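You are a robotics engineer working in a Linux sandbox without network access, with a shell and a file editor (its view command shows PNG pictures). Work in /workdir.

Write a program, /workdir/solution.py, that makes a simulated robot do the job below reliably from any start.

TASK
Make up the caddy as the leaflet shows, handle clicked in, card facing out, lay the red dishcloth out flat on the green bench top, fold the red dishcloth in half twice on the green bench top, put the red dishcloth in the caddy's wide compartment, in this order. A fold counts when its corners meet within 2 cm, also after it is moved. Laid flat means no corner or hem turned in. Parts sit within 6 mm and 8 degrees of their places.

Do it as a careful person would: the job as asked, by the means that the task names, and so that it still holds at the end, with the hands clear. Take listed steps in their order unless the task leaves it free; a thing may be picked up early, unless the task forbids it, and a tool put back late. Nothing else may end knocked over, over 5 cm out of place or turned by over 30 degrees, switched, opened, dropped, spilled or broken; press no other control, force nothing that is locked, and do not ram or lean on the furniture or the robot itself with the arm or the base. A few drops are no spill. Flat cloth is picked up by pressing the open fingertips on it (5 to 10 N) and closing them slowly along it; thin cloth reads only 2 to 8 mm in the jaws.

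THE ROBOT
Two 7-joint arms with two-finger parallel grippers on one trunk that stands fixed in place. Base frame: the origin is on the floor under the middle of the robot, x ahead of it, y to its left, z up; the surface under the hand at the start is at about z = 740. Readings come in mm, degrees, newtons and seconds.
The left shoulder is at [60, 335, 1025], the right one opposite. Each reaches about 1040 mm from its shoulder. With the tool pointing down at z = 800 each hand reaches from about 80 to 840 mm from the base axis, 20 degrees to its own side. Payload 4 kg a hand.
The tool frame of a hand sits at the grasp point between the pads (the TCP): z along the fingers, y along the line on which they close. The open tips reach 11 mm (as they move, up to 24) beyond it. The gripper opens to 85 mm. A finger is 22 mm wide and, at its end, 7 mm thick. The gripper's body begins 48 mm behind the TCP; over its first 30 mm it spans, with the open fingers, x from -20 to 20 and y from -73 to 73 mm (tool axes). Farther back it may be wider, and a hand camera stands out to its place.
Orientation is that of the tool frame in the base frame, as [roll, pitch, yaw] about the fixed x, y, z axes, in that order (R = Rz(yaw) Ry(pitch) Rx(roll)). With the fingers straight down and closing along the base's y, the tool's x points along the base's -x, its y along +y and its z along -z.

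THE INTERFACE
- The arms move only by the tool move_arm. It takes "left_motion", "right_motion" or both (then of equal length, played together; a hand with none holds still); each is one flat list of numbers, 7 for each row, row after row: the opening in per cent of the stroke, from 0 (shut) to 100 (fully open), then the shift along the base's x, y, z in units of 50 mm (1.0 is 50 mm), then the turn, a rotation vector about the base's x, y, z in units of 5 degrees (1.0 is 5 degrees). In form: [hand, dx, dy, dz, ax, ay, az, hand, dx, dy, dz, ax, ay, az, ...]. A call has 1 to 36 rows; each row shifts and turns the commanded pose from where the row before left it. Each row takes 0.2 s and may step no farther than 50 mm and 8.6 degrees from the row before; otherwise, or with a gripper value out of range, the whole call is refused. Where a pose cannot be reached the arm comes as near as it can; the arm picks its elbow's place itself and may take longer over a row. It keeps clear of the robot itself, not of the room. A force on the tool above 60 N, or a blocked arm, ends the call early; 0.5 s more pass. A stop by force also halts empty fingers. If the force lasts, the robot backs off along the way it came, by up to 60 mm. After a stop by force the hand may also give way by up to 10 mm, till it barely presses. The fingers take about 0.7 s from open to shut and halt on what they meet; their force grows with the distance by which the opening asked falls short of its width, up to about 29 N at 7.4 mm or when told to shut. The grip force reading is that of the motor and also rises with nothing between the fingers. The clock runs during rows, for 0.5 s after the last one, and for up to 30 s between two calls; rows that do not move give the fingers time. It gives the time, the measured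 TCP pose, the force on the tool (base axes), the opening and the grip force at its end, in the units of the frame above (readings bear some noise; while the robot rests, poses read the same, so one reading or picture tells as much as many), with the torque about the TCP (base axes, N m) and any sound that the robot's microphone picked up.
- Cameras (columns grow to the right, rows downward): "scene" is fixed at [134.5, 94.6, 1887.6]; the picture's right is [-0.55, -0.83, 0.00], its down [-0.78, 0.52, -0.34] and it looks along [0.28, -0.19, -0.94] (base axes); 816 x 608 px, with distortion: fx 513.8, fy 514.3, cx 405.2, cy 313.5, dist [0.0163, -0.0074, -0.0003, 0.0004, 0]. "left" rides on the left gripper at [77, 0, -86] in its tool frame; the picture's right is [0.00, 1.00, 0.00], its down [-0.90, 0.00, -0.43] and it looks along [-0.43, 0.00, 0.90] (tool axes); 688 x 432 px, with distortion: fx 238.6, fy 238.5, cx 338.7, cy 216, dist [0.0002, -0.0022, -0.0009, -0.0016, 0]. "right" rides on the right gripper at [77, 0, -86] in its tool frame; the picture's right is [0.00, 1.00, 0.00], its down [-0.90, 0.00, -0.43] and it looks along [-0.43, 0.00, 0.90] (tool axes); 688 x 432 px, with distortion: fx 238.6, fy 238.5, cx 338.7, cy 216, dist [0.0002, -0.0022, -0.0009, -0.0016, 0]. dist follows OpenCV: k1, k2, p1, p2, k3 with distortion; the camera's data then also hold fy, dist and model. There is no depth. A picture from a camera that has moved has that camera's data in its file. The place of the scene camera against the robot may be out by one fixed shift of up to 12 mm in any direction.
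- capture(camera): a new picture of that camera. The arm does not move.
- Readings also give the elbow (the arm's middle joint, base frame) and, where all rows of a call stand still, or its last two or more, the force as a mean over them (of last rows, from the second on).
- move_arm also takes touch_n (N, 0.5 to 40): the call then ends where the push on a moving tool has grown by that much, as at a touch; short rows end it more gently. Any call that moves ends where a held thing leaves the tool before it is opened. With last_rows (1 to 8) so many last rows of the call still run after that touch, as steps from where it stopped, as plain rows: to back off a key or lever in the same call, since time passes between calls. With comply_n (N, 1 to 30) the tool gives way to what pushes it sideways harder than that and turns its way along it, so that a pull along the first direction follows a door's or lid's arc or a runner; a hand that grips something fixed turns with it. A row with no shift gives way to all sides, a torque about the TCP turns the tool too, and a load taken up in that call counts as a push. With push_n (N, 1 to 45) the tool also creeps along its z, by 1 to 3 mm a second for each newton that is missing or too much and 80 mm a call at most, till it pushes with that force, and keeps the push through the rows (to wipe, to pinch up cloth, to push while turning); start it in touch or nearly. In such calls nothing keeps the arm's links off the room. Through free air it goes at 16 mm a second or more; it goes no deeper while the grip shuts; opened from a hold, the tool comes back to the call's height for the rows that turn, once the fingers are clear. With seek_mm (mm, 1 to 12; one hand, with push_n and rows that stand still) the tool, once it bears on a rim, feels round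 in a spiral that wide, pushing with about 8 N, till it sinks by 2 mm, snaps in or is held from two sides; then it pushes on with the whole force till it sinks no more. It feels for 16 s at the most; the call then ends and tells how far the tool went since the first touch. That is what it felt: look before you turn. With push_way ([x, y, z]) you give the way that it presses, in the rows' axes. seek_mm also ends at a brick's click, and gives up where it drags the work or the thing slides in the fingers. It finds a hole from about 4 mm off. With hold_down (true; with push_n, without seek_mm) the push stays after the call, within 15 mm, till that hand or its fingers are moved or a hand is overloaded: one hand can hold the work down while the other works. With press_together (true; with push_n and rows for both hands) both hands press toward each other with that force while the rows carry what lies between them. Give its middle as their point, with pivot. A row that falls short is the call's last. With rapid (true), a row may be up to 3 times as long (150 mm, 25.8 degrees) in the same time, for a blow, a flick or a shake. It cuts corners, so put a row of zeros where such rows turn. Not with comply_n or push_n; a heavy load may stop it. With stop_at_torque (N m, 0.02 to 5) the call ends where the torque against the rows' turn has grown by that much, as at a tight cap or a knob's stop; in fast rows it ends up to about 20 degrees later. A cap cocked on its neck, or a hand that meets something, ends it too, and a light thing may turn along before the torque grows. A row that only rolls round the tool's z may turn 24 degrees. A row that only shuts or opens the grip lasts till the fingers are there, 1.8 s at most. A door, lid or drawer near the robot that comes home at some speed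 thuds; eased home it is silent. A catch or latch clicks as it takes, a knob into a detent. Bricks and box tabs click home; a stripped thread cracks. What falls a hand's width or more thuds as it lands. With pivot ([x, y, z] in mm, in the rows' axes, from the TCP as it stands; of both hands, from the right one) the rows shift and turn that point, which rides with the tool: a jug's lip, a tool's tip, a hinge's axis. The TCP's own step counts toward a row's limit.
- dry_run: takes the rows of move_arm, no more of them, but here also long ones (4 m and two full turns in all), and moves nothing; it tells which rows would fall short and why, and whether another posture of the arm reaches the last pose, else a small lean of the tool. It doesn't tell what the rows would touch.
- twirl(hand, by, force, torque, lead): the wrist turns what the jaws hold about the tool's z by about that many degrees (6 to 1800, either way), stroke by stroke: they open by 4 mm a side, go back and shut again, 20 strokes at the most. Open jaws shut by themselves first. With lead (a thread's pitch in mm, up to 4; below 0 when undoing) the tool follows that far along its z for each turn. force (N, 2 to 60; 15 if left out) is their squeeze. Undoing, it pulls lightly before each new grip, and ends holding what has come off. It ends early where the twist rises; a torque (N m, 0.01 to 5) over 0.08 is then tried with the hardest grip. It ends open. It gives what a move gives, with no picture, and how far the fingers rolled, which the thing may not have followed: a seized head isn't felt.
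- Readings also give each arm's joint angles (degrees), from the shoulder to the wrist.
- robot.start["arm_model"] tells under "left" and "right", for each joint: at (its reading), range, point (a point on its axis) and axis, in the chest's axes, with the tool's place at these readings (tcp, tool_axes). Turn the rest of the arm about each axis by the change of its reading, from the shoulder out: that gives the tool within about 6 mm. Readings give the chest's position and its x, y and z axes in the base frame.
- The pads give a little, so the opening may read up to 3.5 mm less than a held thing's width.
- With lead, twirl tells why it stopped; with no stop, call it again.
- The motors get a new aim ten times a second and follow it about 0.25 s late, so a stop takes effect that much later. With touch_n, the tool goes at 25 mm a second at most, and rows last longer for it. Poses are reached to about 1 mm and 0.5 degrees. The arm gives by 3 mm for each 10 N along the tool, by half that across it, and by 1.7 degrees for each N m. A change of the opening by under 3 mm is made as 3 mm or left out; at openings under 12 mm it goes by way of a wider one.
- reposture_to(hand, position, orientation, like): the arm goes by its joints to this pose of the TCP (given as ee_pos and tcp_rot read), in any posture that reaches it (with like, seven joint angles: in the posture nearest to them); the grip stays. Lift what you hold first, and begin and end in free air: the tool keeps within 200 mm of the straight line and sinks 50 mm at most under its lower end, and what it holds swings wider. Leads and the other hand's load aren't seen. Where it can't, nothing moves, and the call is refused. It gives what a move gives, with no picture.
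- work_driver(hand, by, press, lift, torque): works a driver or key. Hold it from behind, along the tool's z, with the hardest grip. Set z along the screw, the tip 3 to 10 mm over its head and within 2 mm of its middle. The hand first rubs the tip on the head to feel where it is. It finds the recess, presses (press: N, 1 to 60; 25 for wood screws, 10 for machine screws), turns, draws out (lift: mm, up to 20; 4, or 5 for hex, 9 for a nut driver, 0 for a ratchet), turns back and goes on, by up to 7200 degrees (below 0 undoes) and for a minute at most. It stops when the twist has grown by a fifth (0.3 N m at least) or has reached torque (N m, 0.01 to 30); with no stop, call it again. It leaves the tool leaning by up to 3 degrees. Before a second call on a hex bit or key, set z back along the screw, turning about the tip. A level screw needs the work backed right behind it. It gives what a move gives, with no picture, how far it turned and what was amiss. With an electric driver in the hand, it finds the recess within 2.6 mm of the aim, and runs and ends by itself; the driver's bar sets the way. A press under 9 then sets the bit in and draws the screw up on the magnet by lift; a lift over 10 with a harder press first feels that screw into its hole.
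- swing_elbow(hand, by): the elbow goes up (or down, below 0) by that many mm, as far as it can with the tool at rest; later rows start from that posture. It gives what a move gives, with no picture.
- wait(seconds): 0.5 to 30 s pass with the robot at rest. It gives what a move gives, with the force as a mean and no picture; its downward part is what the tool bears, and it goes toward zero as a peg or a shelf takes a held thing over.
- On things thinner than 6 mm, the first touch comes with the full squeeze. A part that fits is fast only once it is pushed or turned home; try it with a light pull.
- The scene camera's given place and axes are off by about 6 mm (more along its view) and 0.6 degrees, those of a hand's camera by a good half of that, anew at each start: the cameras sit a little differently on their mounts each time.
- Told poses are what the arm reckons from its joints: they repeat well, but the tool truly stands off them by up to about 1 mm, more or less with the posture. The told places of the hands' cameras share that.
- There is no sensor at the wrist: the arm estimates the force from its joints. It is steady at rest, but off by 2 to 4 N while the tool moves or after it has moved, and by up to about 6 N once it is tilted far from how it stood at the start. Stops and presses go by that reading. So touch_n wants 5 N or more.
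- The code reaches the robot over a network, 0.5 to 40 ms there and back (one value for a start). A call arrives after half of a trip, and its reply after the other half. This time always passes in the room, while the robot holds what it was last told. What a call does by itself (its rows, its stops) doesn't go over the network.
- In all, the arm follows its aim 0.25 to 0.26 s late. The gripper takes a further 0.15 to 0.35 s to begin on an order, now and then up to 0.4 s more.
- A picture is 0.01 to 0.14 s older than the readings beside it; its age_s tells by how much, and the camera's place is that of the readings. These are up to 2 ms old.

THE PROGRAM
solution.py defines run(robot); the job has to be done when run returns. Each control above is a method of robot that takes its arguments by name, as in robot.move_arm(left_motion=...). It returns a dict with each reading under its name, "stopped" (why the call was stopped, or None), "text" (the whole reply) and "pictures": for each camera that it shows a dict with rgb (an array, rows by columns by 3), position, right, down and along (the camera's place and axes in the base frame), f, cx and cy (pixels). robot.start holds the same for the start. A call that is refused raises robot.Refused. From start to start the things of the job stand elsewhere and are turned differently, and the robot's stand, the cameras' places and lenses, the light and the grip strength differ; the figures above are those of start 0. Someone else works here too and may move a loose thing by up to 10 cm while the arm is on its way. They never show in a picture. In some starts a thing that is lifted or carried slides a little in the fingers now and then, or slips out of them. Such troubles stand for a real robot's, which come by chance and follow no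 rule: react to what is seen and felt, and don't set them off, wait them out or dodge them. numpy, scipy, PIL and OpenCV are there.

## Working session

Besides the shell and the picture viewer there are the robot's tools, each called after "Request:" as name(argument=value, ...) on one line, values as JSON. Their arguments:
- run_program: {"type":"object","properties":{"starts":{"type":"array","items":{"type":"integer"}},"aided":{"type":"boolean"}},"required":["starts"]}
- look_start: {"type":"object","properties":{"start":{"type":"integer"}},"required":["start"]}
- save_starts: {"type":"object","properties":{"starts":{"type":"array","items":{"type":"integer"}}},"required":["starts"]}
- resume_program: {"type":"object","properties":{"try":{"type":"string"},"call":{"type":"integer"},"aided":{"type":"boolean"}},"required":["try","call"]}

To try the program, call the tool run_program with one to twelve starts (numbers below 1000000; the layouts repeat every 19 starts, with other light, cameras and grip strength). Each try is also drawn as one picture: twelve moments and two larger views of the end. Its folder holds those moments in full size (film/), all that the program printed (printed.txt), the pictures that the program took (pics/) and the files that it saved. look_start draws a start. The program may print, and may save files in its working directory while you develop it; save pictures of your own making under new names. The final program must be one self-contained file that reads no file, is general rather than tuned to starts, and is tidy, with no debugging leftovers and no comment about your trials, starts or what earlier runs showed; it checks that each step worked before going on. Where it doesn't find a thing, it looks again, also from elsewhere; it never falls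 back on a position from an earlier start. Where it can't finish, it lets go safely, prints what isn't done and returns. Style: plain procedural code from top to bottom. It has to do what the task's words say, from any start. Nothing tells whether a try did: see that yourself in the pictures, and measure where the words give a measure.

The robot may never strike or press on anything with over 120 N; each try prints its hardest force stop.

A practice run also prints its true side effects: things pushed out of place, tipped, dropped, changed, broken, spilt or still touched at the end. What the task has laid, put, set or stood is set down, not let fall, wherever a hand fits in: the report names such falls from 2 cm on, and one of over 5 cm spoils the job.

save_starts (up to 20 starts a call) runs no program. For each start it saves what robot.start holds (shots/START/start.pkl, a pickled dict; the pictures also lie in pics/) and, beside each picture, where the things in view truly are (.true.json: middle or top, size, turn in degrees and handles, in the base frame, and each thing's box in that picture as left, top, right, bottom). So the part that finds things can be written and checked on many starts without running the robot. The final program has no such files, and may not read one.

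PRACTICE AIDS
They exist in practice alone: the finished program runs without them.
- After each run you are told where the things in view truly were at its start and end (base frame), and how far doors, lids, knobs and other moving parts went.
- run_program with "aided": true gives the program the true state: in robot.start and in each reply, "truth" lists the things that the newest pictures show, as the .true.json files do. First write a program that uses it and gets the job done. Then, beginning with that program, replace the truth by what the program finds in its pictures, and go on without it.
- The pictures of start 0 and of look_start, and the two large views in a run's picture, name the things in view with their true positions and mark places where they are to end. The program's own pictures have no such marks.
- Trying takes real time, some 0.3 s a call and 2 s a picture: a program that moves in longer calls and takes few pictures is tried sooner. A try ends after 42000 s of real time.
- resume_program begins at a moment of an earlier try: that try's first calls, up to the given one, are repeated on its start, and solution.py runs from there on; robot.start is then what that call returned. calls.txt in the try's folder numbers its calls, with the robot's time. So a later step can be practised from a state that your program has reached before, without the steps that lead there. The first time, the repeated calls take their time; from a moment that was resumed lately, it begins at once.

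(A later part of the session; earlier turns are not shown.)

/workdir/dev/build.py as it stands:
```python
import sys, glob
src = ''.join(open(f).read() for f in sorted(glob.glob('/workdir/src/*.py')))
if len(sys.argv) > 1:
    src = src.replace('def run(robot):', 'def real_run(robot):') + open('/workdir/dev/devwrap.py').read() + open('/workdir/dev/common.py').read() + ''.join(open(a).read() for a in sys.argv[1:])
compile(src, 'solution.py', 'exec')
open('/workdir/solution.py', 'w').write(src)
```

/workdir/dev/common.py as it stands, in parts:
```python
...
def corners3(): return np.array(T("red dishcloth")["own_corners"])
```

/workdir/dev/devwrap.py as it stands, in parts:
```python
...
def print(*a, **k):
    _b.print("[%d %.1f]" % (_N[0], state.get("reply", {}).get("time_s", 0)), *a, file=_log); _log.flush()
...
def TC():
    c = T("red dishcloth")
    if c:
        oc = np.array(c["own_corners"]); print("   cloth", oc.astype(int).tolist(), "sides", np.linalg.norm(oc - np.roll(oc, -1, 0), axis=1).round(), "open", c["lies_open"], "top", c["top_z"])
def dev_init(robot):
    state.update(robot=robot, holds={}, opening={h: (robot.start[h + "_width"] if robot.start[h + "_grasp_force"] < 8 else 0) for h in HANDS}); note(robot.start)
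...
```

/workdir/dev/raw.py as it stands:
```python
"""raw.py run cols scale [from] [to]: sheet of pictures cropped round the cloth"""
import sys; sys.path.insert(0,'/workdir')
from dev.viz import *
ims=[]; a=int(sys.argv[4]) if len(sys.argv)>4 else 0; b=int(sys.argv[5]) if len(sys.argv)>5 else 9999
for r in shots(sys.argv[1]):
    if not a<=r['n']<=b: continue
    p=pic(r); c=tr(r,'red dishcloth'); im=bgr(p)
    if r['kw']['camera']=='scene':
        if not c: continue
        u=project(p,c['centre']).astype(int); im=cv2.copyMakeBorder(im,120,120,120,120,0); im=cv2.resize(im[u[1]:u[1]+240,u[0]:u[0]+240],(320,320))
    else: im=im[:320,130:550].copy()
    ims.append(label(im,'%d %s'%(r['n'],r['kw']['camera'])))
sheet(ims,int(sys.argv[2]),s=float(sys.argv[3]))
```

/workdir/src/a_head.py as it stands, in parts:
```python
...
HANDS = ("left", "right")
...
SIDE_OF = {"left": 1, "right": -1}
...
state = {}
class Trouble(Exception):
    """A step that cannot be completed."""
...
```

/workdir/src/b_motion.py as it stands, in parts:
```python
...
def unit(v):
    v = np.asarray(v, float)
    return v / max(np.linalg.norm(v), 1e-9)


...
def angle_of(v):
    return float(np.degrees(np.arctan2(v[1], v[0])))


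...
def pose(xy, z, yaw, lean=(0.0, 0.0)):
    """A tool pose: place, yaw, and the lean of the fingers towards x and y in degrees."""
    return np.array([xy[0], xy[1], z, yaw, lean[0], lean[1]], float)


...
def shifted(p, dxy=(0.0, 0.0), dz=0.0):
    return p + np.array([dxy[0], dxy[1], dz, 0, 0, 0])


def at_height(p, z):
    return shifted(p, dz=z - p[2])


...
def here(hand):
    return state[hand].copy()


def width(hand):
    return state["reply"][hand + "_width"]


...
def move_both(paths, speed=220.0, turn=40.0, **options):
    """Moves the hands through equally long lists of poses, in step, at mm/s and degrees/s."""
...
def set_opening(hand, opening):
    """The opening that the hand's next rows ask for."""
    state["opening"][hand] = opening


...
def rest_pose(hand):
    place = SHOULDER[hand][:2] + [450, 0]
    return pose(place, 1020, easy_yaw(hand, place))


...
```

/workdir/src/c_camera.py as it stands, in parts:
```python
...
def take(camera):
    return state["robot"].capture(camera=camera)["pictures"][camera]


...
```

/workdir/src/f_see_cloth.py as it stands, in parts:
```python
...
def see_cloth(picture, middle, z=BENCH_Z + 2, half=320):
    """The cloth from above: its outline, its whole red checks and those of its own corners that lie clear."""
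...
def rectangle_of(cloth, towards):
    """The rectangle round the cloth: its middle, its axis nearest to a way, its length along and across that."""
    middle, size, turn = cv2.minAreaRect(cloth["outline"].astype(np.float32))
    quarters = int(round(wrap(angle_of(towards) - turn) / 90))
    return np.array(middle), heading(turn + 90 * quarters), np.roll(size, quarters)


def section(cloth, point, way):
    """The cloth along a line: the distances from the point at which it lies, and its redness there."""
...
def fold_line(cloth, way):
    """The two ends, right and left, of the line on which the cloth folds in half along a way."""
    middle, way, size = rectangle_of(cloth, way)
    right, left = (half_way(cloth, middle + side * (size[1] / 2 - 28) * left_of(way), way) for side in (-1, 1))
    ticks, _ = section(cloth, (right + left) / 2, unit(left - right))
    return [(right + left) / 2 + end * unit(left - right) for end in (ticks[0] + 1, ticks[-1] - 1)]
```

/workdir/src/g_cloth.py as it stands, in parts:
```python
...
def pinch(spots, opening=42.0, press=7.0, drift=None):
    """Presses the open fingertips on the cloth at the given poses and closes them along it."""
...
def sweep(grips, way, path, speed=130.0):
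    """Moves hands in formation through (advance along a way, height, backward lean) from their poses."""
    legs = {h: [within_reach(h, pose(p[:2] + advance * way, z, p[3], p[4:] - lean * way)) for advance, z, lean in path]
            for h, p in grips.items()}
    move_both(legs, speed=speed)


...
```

View /workdir/pics/a.png

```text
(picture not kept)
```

```bash
cd /workdir
cat > dev/e15.py <<'E'
def abreast(spots):
    move_both({h: [shifted(at_height(spots[h], 950), [0, 150 * SIDE_OF[h]]), at_height(spots[h], 900)] for h in HANDS})
def view(xy):
    set_opening("left", 85)
    move_both({"right": [rest_pose("right")], "left": [pose(np.array(xy[:2]), 1030, 180)]})
    p = take("left"); TC(); p["position"] = np.array(p["position"]) + [-.4, 1.3, 0]
    cl = see_cloth(p, xy); cl["oc"] = corners3(); return cl
def release(grips, way, adv, lean, opening):
    for h in grips: set_opening(h, opening); state["holds"].pop(h, None)
    sweep(grips, way, [(adv + 2, 773, lean), (adv + 4, 775, lean), (adv + 6, 777, lean)], 12)
    take("left"); take("right")
    sweep(grips, way, [(adv + 10, 830, lean), (adv + 10, 890, 0)], 150)
def dev_main(robot):
    dev_init(robot); X = np.array([1., 0]); Y = np.array([0, 1.])
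    cl = view([400, 20])
    far, near = fold_line(cl, Y); n = unit(far - near); a = angle_of(n); print("mid", near, far)
    spots = {"left": pose(near + 27 * n, 0, a, 5 * n), "right": pose(far - 15 * n, 0, 180 + a, -5 * n)}
    abreast(spots)
    if not pinch(spots, 46, 6): raise Trouble("pinch")
    span = np.linalg.norm((here("left") - here("right"))[:2]) - 2; print("span", span)
    G = {"left": pose([345, 0], 0, 0, 5 * X), "right": pose([345 + span, 0], 0, 180, -5 * X)}
    sweep(G, -Y, [(-40, 900, 0), (-150, 915, 0)], 140); TC(); print(width("left"), width("right"))
    sweep(G, -Y, [(-90, 885, 0), (20, 810, 0), (80, 773, 0)]); TC(); print(width("left"), width("right"))
    release(G, -Y, 80, 0, 34)
    for k in range(2):
        cl = view([400, -20]); m, w, size = rectangle_of(cl, -Y); print("rect", m, w, size)
        edge = section(cl, m, w)[0][-1]; print("lip", m + edge * w)
        spots = {h: pose(G[h][:2] - Y * (80 + 15), 0, G[h][3], G[h][4:] + 8 * Y) for h in HANDS}
        abreast(spots)
        for h in HANDS: set_opening(h, 48)
        move_both({h: [at_height(p, 800)] for h, p in spots.items()}); take("left"); take("right")
        if not pinch(spots, 48, 5, 16 * Y): raise Trouble("pinch")
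        sweep(G, -Y, [(20, 900, 0), (-80, 925, 0)], 140); TC(); print(width("left"), width("right"))
        sweep(G, -Y, [(-80, 895, 0), (-45, 875, 0), (45, 800, 0), (80, 773, 0)]); TC(); print(width("left"), width("right"))
        release(G, -Y, 80, 0, 34)
    view([400, -20])
E
python dev/build.py dev/e15.py
```

```text
(no output)
```

Request:
resume_program(try="runs/018_start6", call=104, aided=true)

```text
start 6: the program ran to its end; ended at 327 s after 50 calls; force stops 0; side effects: none; picture: runs/020_start6/film.png
truly, at the start (base frame, mm): teal caddy middle [437.0, -378.0, 760.0], turned -128.0 degrees; white caddy insert middle [452.0, 388.0, 771.0], turned -4.0 degrees; dish gel bottle middle [357.0, 467.0, 810.0], turned -94.0 degrees; scouring powder tub middle [352.0, 395.0, 796.0], turned -94.0 degrees; pot brush middle [347.0, 323.0, 790.0], turned -94.0 degrees; combo price card middle [289.0, 450.0, 773.0], turned -94.0 degrees; green scouring pad middle [280.0, 338.0, 771.0], turned -94.0 degrees; teal caddy handle middle [517.0, 383.0, 811.0], turned -4.0 degrees; red dishcloth middle [434.0, 63.0, 759.0], its own corners [[385.0, 143.0, 741.0], [371.0, 28.0, 756.0], [403.0, -5.0, 752.0], [533.0, 85.0, 741.0]], 27% lying open; green bench top top [620.0, 65.0, 740.0], turned 90.0 degrees; caddy's wide compartment top [397.0, -410.0, 744.0], turned -128.0 degrees; caddy leaflet middle [694.0, 124.0, 873.0], turned -89.0 degrees; caddy parts tray middle [402.0, 391.0, 755.0], turned -94.0 degrees
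truly, at the end (base frame, mm): teal caddy middle [388.0, -375.0, 760.0], turned 90.0 degrees; white caddy insert middle [452.0, 388.0, 771.0], turned -4.0 degrees; dish gel bottle middle [357.0, 467.0, 810.0], turned -94.0 degrees; scouring powder tub middle [352.0, 395.0, 796.0], turned -94.0 degrees; pot brush middle [347.0, 323.0, 790.0], turned -94.0 degrees; combo price card middle [289.0, 450.0, 773.0], turned -94.0 degrees; green scouring pad middle [280.0, 338.0, 771.0], turned -94.0 degrees; teal caddy handle middle [517.0, 383.0, 811.0], turned -4.0 degrees; red dishcloth middle [381.0, -24.0, 744.0], its own corners [[310.0, 45.0, 743.0], [311.0, 39.0, 741.0], [308.0, 36.0, 765.0], [311.0, 43.0, 747.0]], 26% lying open; green bench top top [620.0, 65.0, 740.0], turned 90.0 degrees; caddy's wide compartment top [399.0, -325.0, 744.0], turned 90.0 degrees; caddy leaflet middle [694.0, 124.0, 873.0], turned -89.0 degrees
```

```bash
cd /workdir; R=$(ls -d runs/* | tail -1); cat $R/log.txt | sed 's/array//g' | cut -c1-200; python dev/raw.py $R 5 .9
```

```text
[2 235.6]    cloth [[331, -130, 741], [321, -127, 746], [326, 164, 760], [325, 163, 742]] sides [ 12. 291.  18. 293.] open 0.5 top 760.0
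[2 235.6] mid [320.   19.7] [464.   18.2]
[7 248.7] pinch [('left', ([348.6,  20. , 767.7]), 4.4, ([ 1.5, -1.1,  6.1])), ('right', ([448.7,  17.4, 766.9]), 3.6, ([-1. ,  0. ,  6.5]))]
[8 250.0] lifted [('left', 4.0), ('right', 3.6)]
[8 250.0] span 99.01890912101554
[9 252.3]    cloth [[323, 164, 757], [314, 146, 763], [318, 194, 773], [323, 176, 761]] sides [21. 49. 22. 13.] open 0.09 top 908.0
[9 252.3] 4.0 3.6
[10 255.2]    cloth [[322, 48, 741], [312, 31, 741], [315, 47, 761], [319, 50, 745]] sides [20. 26. 17.  5.] open 0.25 top 768.0
[10 255.2] 4.0 4.0
[16 263.4]    cloth [[322, 49, 741], [311, 32, 741], [318, 47, 763], [319, 51, 745]] sides [20. 28. 18.  5.] open 0.27 top 767.0
[16 263.4] rect [386.6 -20.1] [ 0. -1.] [154.3 154. ]
[16 263.4] lip [389. -96.]
[24 280.4] pinch [('left', ([346.3, -79.8, 770.1]), 7.2, ([ 1.2, -2.5,  4.8])), ('right', ([443.5, -78.6, 767. ]), 4.0, ([ 1.1, -1.5,  4.9]))]
[25 281.5] lifted [('left', 5.6), ('right', 4.0)]
[26 283.8]    cloth [[318, 93, 769], [316, 75, 772], [315, 126, 790], [320, 106, 774]] sides [18. 54. 26. 14.] open 0.08 top 918.0
[26 283.8] 5.6 3.6
[27 286.5]    cloth [[315, 44, 742], [311, 38, 741], [308, 38, 762], [313, 43, 747]] sides [ 7. 21. 17.  5.] open 0.25 top 767.0
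[27 286.5] 6.4 4.0
[33 295.2]    cloth [[315, 45, 742], [311, 38, 741], [312, 37, 765], [313, 44, 748]] sides [ 8. 24. 18.  6.] open 0.27 top 765.0
[33 295.2] rect [385.9 -24.8] [ 0.1 -1. ] [153.7 159.9]
[33 295.2] lip [391.6 -99.6]
[41 310.9] pinch [('left', ([346.2, -80. , 768.7]), 6.8, ([ 0.4, -2.9,  5.2])), ('right', ([443.8, -78.7, 767.1]), 4.0, ([ 0.6, -3. ,  4.9]))]
[42 312.6] lifted [('left', 3.6), ('right', 3.6)]
[43 315.7]    cloth [[314, 76, 772], [315, 68, 771], [307, 105, 790], [317, 89, 775]] sides [ 8. 42. 24. 14.] open 0.07 top 918.0
[43 315.7] 3.6 3.6
[44 318.4]    cloth [[307, 36, 743], [308, 30, 741], [303, 27, 765], [308, 34, 747]] sides [ 6. 25. 20.  5.] open 0.24 top 768.0
[44 318.4] 3.6 3.6
[50 327.1]    cloth [[310, 45, 743], [311, 39, 741], [308, 36, 765], [311, 43, 747]] sides [ 6. 24. 20.  5.] open 0.26 top 765.0
```

View /workdir/pics/a.png

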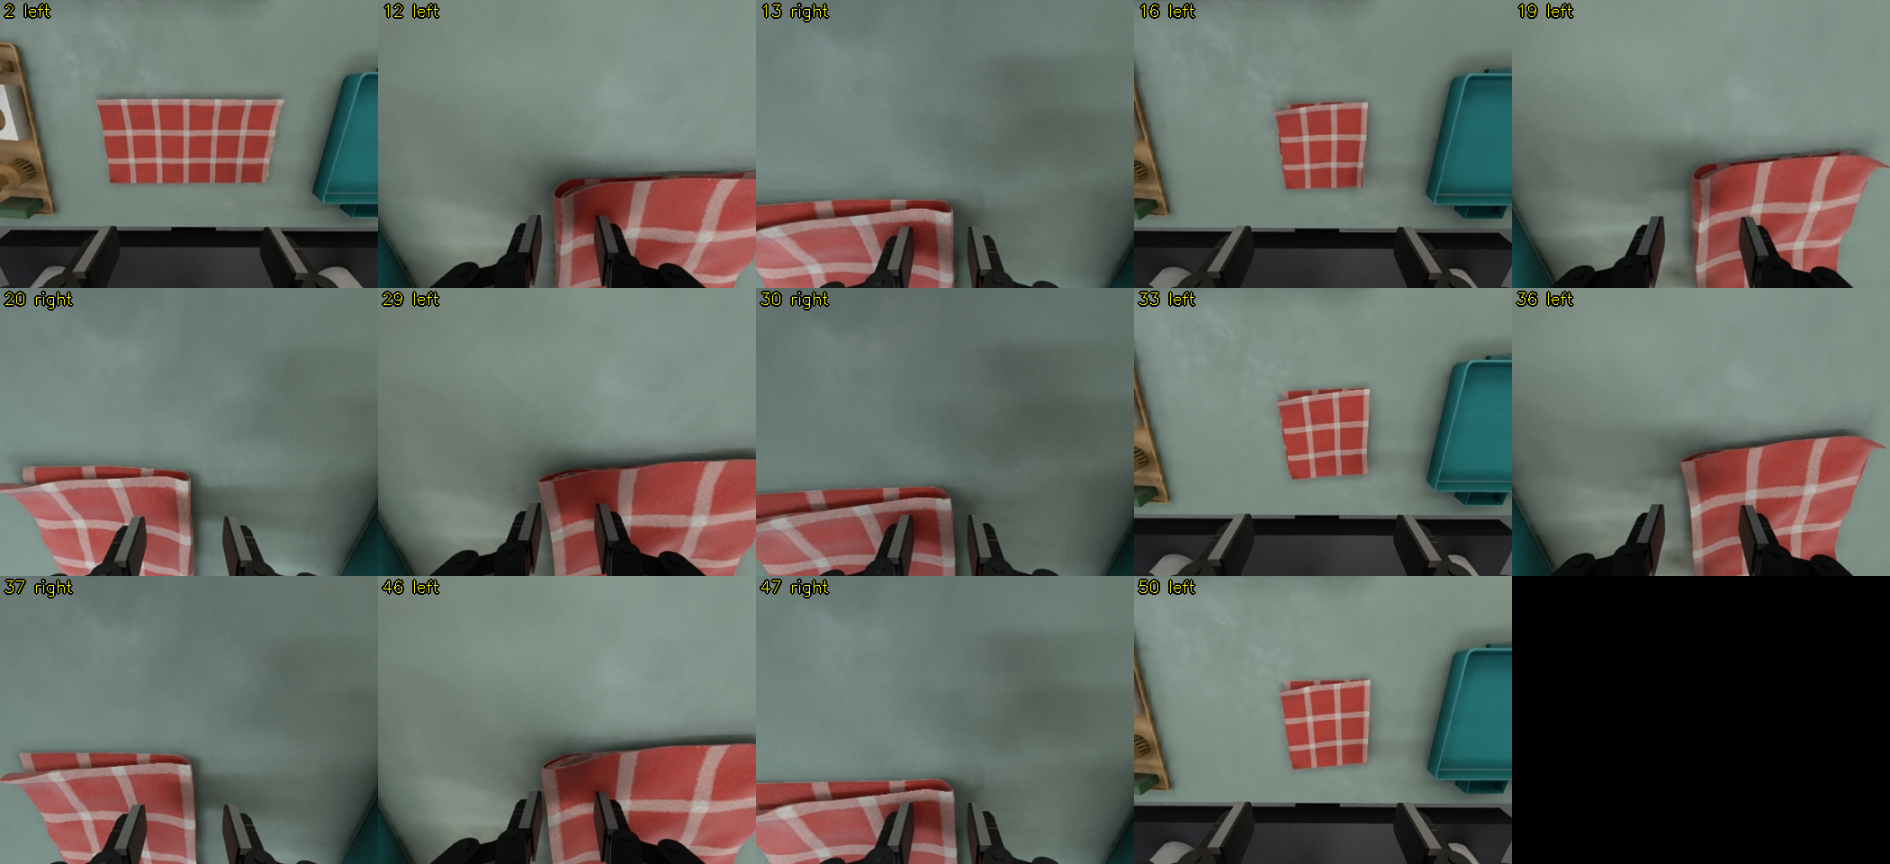

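```bash
cd /workdir && ls -la . src dev && cat src/a_head.py src/b_motion.py
```

```text
.:
total 68
drwxr-xr-x  8 agent agent  4096 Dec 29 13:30 .
drwxr-xr-x 22 root  root   4096 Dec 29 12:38 ..
drwxr-xr-x  2 agent agent  4096 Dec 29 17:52 dev
drwxr-xr-x  2 agent agent  4096 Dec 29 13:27 pics
drwxr-xr-x 36 agent agent  4096 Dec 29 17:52 runs
drwxr-xr-x 21 agent agent  4096 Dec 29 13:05 shots
-rw-r--r--  1 agent agent 25000 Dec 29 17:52 solution.py
drwxr-xr-x  2 agent agent  4096 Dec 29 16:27 src
drwxr-xr-x  3 agent agent  4096 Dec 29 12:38 start0

dev:
total 136
drwxr-xr-x 2 agent agent 4096 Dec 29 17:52 .
drwxr-xr-x 8 agent agent 4096 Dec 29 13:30 ..
-rw-r--r-- 1 agent agent  392 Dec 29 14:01 build.py
-rw-r--r-- 1 agent agent  224 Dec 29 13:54 c_fit.npy
-rw-r--r-- 1 agent agent  939 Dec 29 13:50 calls.py
-rw-r--r-- 1 agent agent  895 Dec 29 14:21 cl.py
-rw-r--r-- 1 agent agent 2421 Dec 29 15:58 common.py
-rw-r--r-- 1 agent agent 2035 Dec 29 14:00 devwrap.py
-rw-r--r-- 1 agent agent  801 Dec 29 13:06 e1.py
-rw-r--r-- 1 agent agent 1772 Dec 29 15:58 e10.py
-rw-r--r-- 1 agent agent 1930 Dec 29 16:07 e11.py
-rw-r--r-- 1 agent agent 2686 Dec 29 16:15 e12.py
-rw-r--r-- 1 agent agent 3652 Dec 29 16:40 e13.py
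-rw-r--r-- 1 agent agent 2038 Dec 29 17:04 e14.py
-rw-r--r-- 1 agent agent 2330 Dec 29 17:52 e15.py
-rw-r--r-- 1 agent agent 1247 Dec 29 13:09 e2.py
-rw-r--r-- 1 agent agent 1025 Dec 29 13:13 e3.py
-rw-r--r-- 1 agent agent 1304 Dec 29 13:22 e4.py
-rw-r--r-- 1 agent agent 3510 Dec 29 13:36 e5.py
-rw-r--r-- 1 agent agent 3698 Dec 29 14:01 e6.py
-rw-r--r-- 1 agent agent 2316 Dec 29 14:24 e7.py
-rw-r--r-- 1 agent agent  770 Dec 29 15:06 e8.py
-rw-r--r-- 1 agent agent 1367 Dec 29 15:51 e9.py
-rw-r--r-- 1 agent agent 2814 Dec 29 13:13 lib0.py
-rw-r--r-- 1 agent agent 2866 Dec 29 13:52 m1.py
-rw-r--r-- 1 agent agent  917 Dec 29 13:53 m2.py
-rw-r--r-- 1 agent agent 1873 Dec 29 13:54 m3.py
-rw-r--r-- 1 agent agent 1047 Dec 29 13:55 m4.py
-rw-r--r-- 1 agent agent 3780 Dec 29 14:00 mock.py
-rw-r--r-- 1 agent agent 3512 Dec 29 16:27 old_see.py
-rw-r--r-- 1 agent agent  718 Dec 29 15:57 raw.py
-rw-r--r-- 1 agent agent  280 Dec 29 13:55 t_fit.npy
-rw-r--r-- 1 agent agent 1853 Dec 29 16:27 v1.py
-rw-r--r-- 1 agent agent 3495 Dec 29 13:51 viz.py

src:
total 36
drwxr-xr-x 2 agent agent 4096 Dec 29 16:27 .
drwxr-xr-x 8 agent agent 4096 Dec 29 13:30 ..
-rw-r--r-- 1 agent agent  613 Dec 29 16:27 a_head.py
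-rw-r--r-- 1 agent agent 6546 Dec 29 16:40 b_motion.py
-rw-r--r-- 1 agent agent 1668 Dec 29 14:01 c_camera.py
-rw-r--r-- 1 agent agent 6628 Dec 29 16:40 f_see_cloth.py
-rw-r--r-- 1 agent agent 2759 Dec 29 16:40 g_cloth.py
import cv2
import numpy as np
from scipy.optimize import least_squares
from scipy.spatial.transform import Rotation

HANDS = ("left", "right")
SHOULDER = {"left": np.array([60.0, 335.0, 1025.0]), "right": np.array([60.0, -335.0, 1025.0])}
SIDE_OF = {"left": 1, "right": -1}
EASY_JOINTS = [0, 22, 0, 86, 0, 72, 0]
CAMERA_IN_TOOL = np.array([77.0, 0.0, -86.0])
CAMERA_PITCH = 25.5
BENCH_Z = 740.0
TIP = 24.0
SIDE = 290.0
STRIPE = 11.0
CHECK = SIDE / 6 - STRIPE

state = {}


class Trouble(Exception):
    """A step that cannot be completed."""


class Slipped(Trouble):
    """A held thing has left the fingers."""


# ---------------------------------------------------------------- geometry

def unit(v):
    v = np.asarray(v, float)
    return v / max(np.linalg.norm(v), 1e-9)


def heading(angle):
    return np.array([np.cos(np.radians(angle)), np.sin(np.radians(angle))])


def left_of(way):
    return np.array([-way[1], way[0]])


def angle_of(v):
    return float(np.degrees(np.arctan2(v[1], v[0])))


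def wrap(angle, period=360.0):
    return (angle + period / 2) % period - period / 2


def turn_matrix(vector):
    return Rotation.from_rotvec(vector, degrees=True).as_matrix()


def pose(xy, z, yaw, lean=(0.0, 0.0)):
    """A tool pose: place, yaw, and the lean of the fingers towards x and y in degrees."""
    return np.array([xy[0], xy[1], z, yaw, lean[0], lean[1]], float)


def tool_axes(p):
    return turn_matrix([p[5], -p[4], 0]) @ turn_matrix([0, 0, p[3]]) @ np.diag([-1.0, 1.0, -1.0])


def shifted(p, dxy=(0.0, 0.0), dz=0.0):
    return p + np.array([dxy[0], dxy[1], dz, 0, 0, 0])


def at_height(p, z):
    return shifted(p, dz=z - p[2])


# ---------------------------------------------------------------- arms

def other(hand):
    return "right" if hand == "left" else "left"


def note(reply):
    """Keeps a reply's readings and follows each tool's yaw without wrapping it."""
    state["reply"] = reply
    for hand in HANDS:
        axes = Rotation.from_euler("xyz", reply[hand + "_tcp_rot"], degrees=True).as_matrix()
        lean = unit(axes[:2, 2]) * np.degrees(np.arccos(np.clip(-axes[2, 2], -1, 1)))
        upright = turn_matrix([-lean[1], lean[0], 0]) @ axes
        place = np.array(reply[hand + "_ee_pos"], float)
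        expected = easy_yaw(hand, place) - SIDE_OF[hand] * reply[hand + "_joint angles"][6]
        yaw = expected + wrap(angle_of(-upright[:2, 0]) - expected)
        state[hand] = pose(place, place[2], yaw, lean)
    return reply


def here(hand):
    return state[hand].copy()


def width(hand):
    return state["reply"][hand + "_width"]


def force(hand):
    return np.array(state["reply"][hand + "_wrist_force"], float)


def row(hand, start, end, opening=None):
    turn = Rotation.from_matrix(tool_axes(end) @ tool_axes(start).T).as_rotvec(degrees=True)
    opening = state["opening"][hand] if opening is None else opening
    return [min(100.0, opening / 0.85), *((end - start)[:3] / 50), *(turn / 5)]


def play(rows, **options):
    """Plays rows for one or both hands, up to the first stop."""
    count = len(next(iter(rows.values())))
    calls = -(-count // 36)
    for part in np.array_split(np.arange(count), calls):
        motion = {hand + "_motion": [float(v) for i in part for v in rows[hand][i]] for hand in rows}
        reply = note(state["robot"].move_arm(**motion, **options))
        if reply["stopped"]:
            break
    return reply


def move_both(paths, speed=220.0, turn=40.0, **options):
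    """Moves the hands through equally long lists of poses, in step, at mm/s and degrees/s."""
    steps = {hand: [here(hand)] for hand in paths}
    for leg in zip(*paths.values()):
        ways = [end - steps[hand][-1] for hand, end in zip(paths, leg)]
        seconds = max(max(np.linalg.norm(w[:3]) / speed, np.linalg.norm(w[3:]) / turn) for w in ways)
        for hand, end in zip(paths, leg):
            steps[hand] += list(np.linspace(steps[hand][-1], end, max(1, int(np.ceil(seconds / 0.2))) + 1)[1:])
    while True:
        reply = play({h: [row(h, a, b) for a, b in zip(s, s[1:])] for h, s in steps.items()}, **options)
        check_holds()
        if "left the tool" not in (reply["stopped"] or ""):
            break
        done = int(np.argmin(sum(np.linalg.norm(np.array(s[1:]) - here(h), axis=1) for h, s in steps.items())))
        steps = {h: [here(h)] + s[min(done + 2, len(s) - 1):] for h, s in steps.items()}
    if not options:
        for hand in paths:
            if np.linalg.norm((here(hand) - steps[hand][-1])[:3]) > 12:
                raise Trouble(f"the {hand} arm did not get where it was sent")
    return reply


def check_holds():
    """Raises Slipped if a hand that should hold something has shut on nothing."""
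    for hand, least in list(state["holds"].items()):
        if width(hand) < least:
            del state["holds"][hand]
            raise Slipped(f"the {hand} hand lost its hold")


def move(hand, *poses, **options):
    return move_both({hand: poses}, **options)


def set_opening(hand, opening):
    """The opening that the hand's next rows ask for."""
    state["opening"][hand] = opening


def grip(hands, opening, step=85.0, **options):
    """Brings the fingers to an opening, by at least the step in each row."""
    hands = [hands] if isinstance(hands, str) else hands
    count = max(1, int(min(abs(state["opening"][h] - opening) for h in hands) / step))
    plan = {}
    for hand in hands:
        openings = np.linspace(state["opening"][hand], opening, count + 1)[1:]
        plan[hand] = [row(hand, here(hand), here(hand), w) for w in openings]
        set_opening(hand, opening)
        state["holds"].pop(hand, None)
    return play(plan, **options)


def easy_yaw(hand, xy):
    """The yaw at which the last joint is in the middle of its range."""
    return angle_of(np.asarray(xy[:2]) - SHOULDER[hand][:2]) + 180


def nearest_yaw(hand, xy, yaw, period=180.0, near=None):
    """Of the yaws that differ by the period, the comfortable one nearest to the present one."""
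    near = here(hand)[3] if near is None else near
    choices = [yaw + period * k for k in range(-8, 9)]
    return min(choices, key=lambda y: abs(y - near) + 100 * max(0, abs(y - easy_yaw(hand, xy)) - 140))


def stretch_of(hand, p):
    """Distance from shoulder to wrist; the arm is straight at 735 mm."""
    return np.linalg.norm(p[:3] - 310 * tool_axes(p)[:, 2] - SHOULDER[hand])


def within_reach(hand, p, limit=690.0):
    """The pose, leaned away from the shoulder as far as the reach needs."""
    away = unit(p[:2] - SHOULDER[hand][:2])
    p = p.copy()
    for _ in range(30):
        if stretch_of(hand, p) <= limit:
            break
        p[4:] += 2 * away
    return p


def rest_pose(hand):
    place = SHOULDER[hand][:2] + [450, 0]
    return pose(place, 1020, easy_yaw(hand, place))


def ready_arm(hand):
    """Brings an arm to an easy posture, with the elbow up and the last joint centred."""
    p = rest_pose(hand)
    turn = Rotation.from_matrix(tool_axes(p)).as_euler("xyz", degrees=True)
    note(state["robot"].reposture_to(hand=hand, position=p[:3].tolist(), orientation=turn.tolist(), like=EASY_JOINTS))
```

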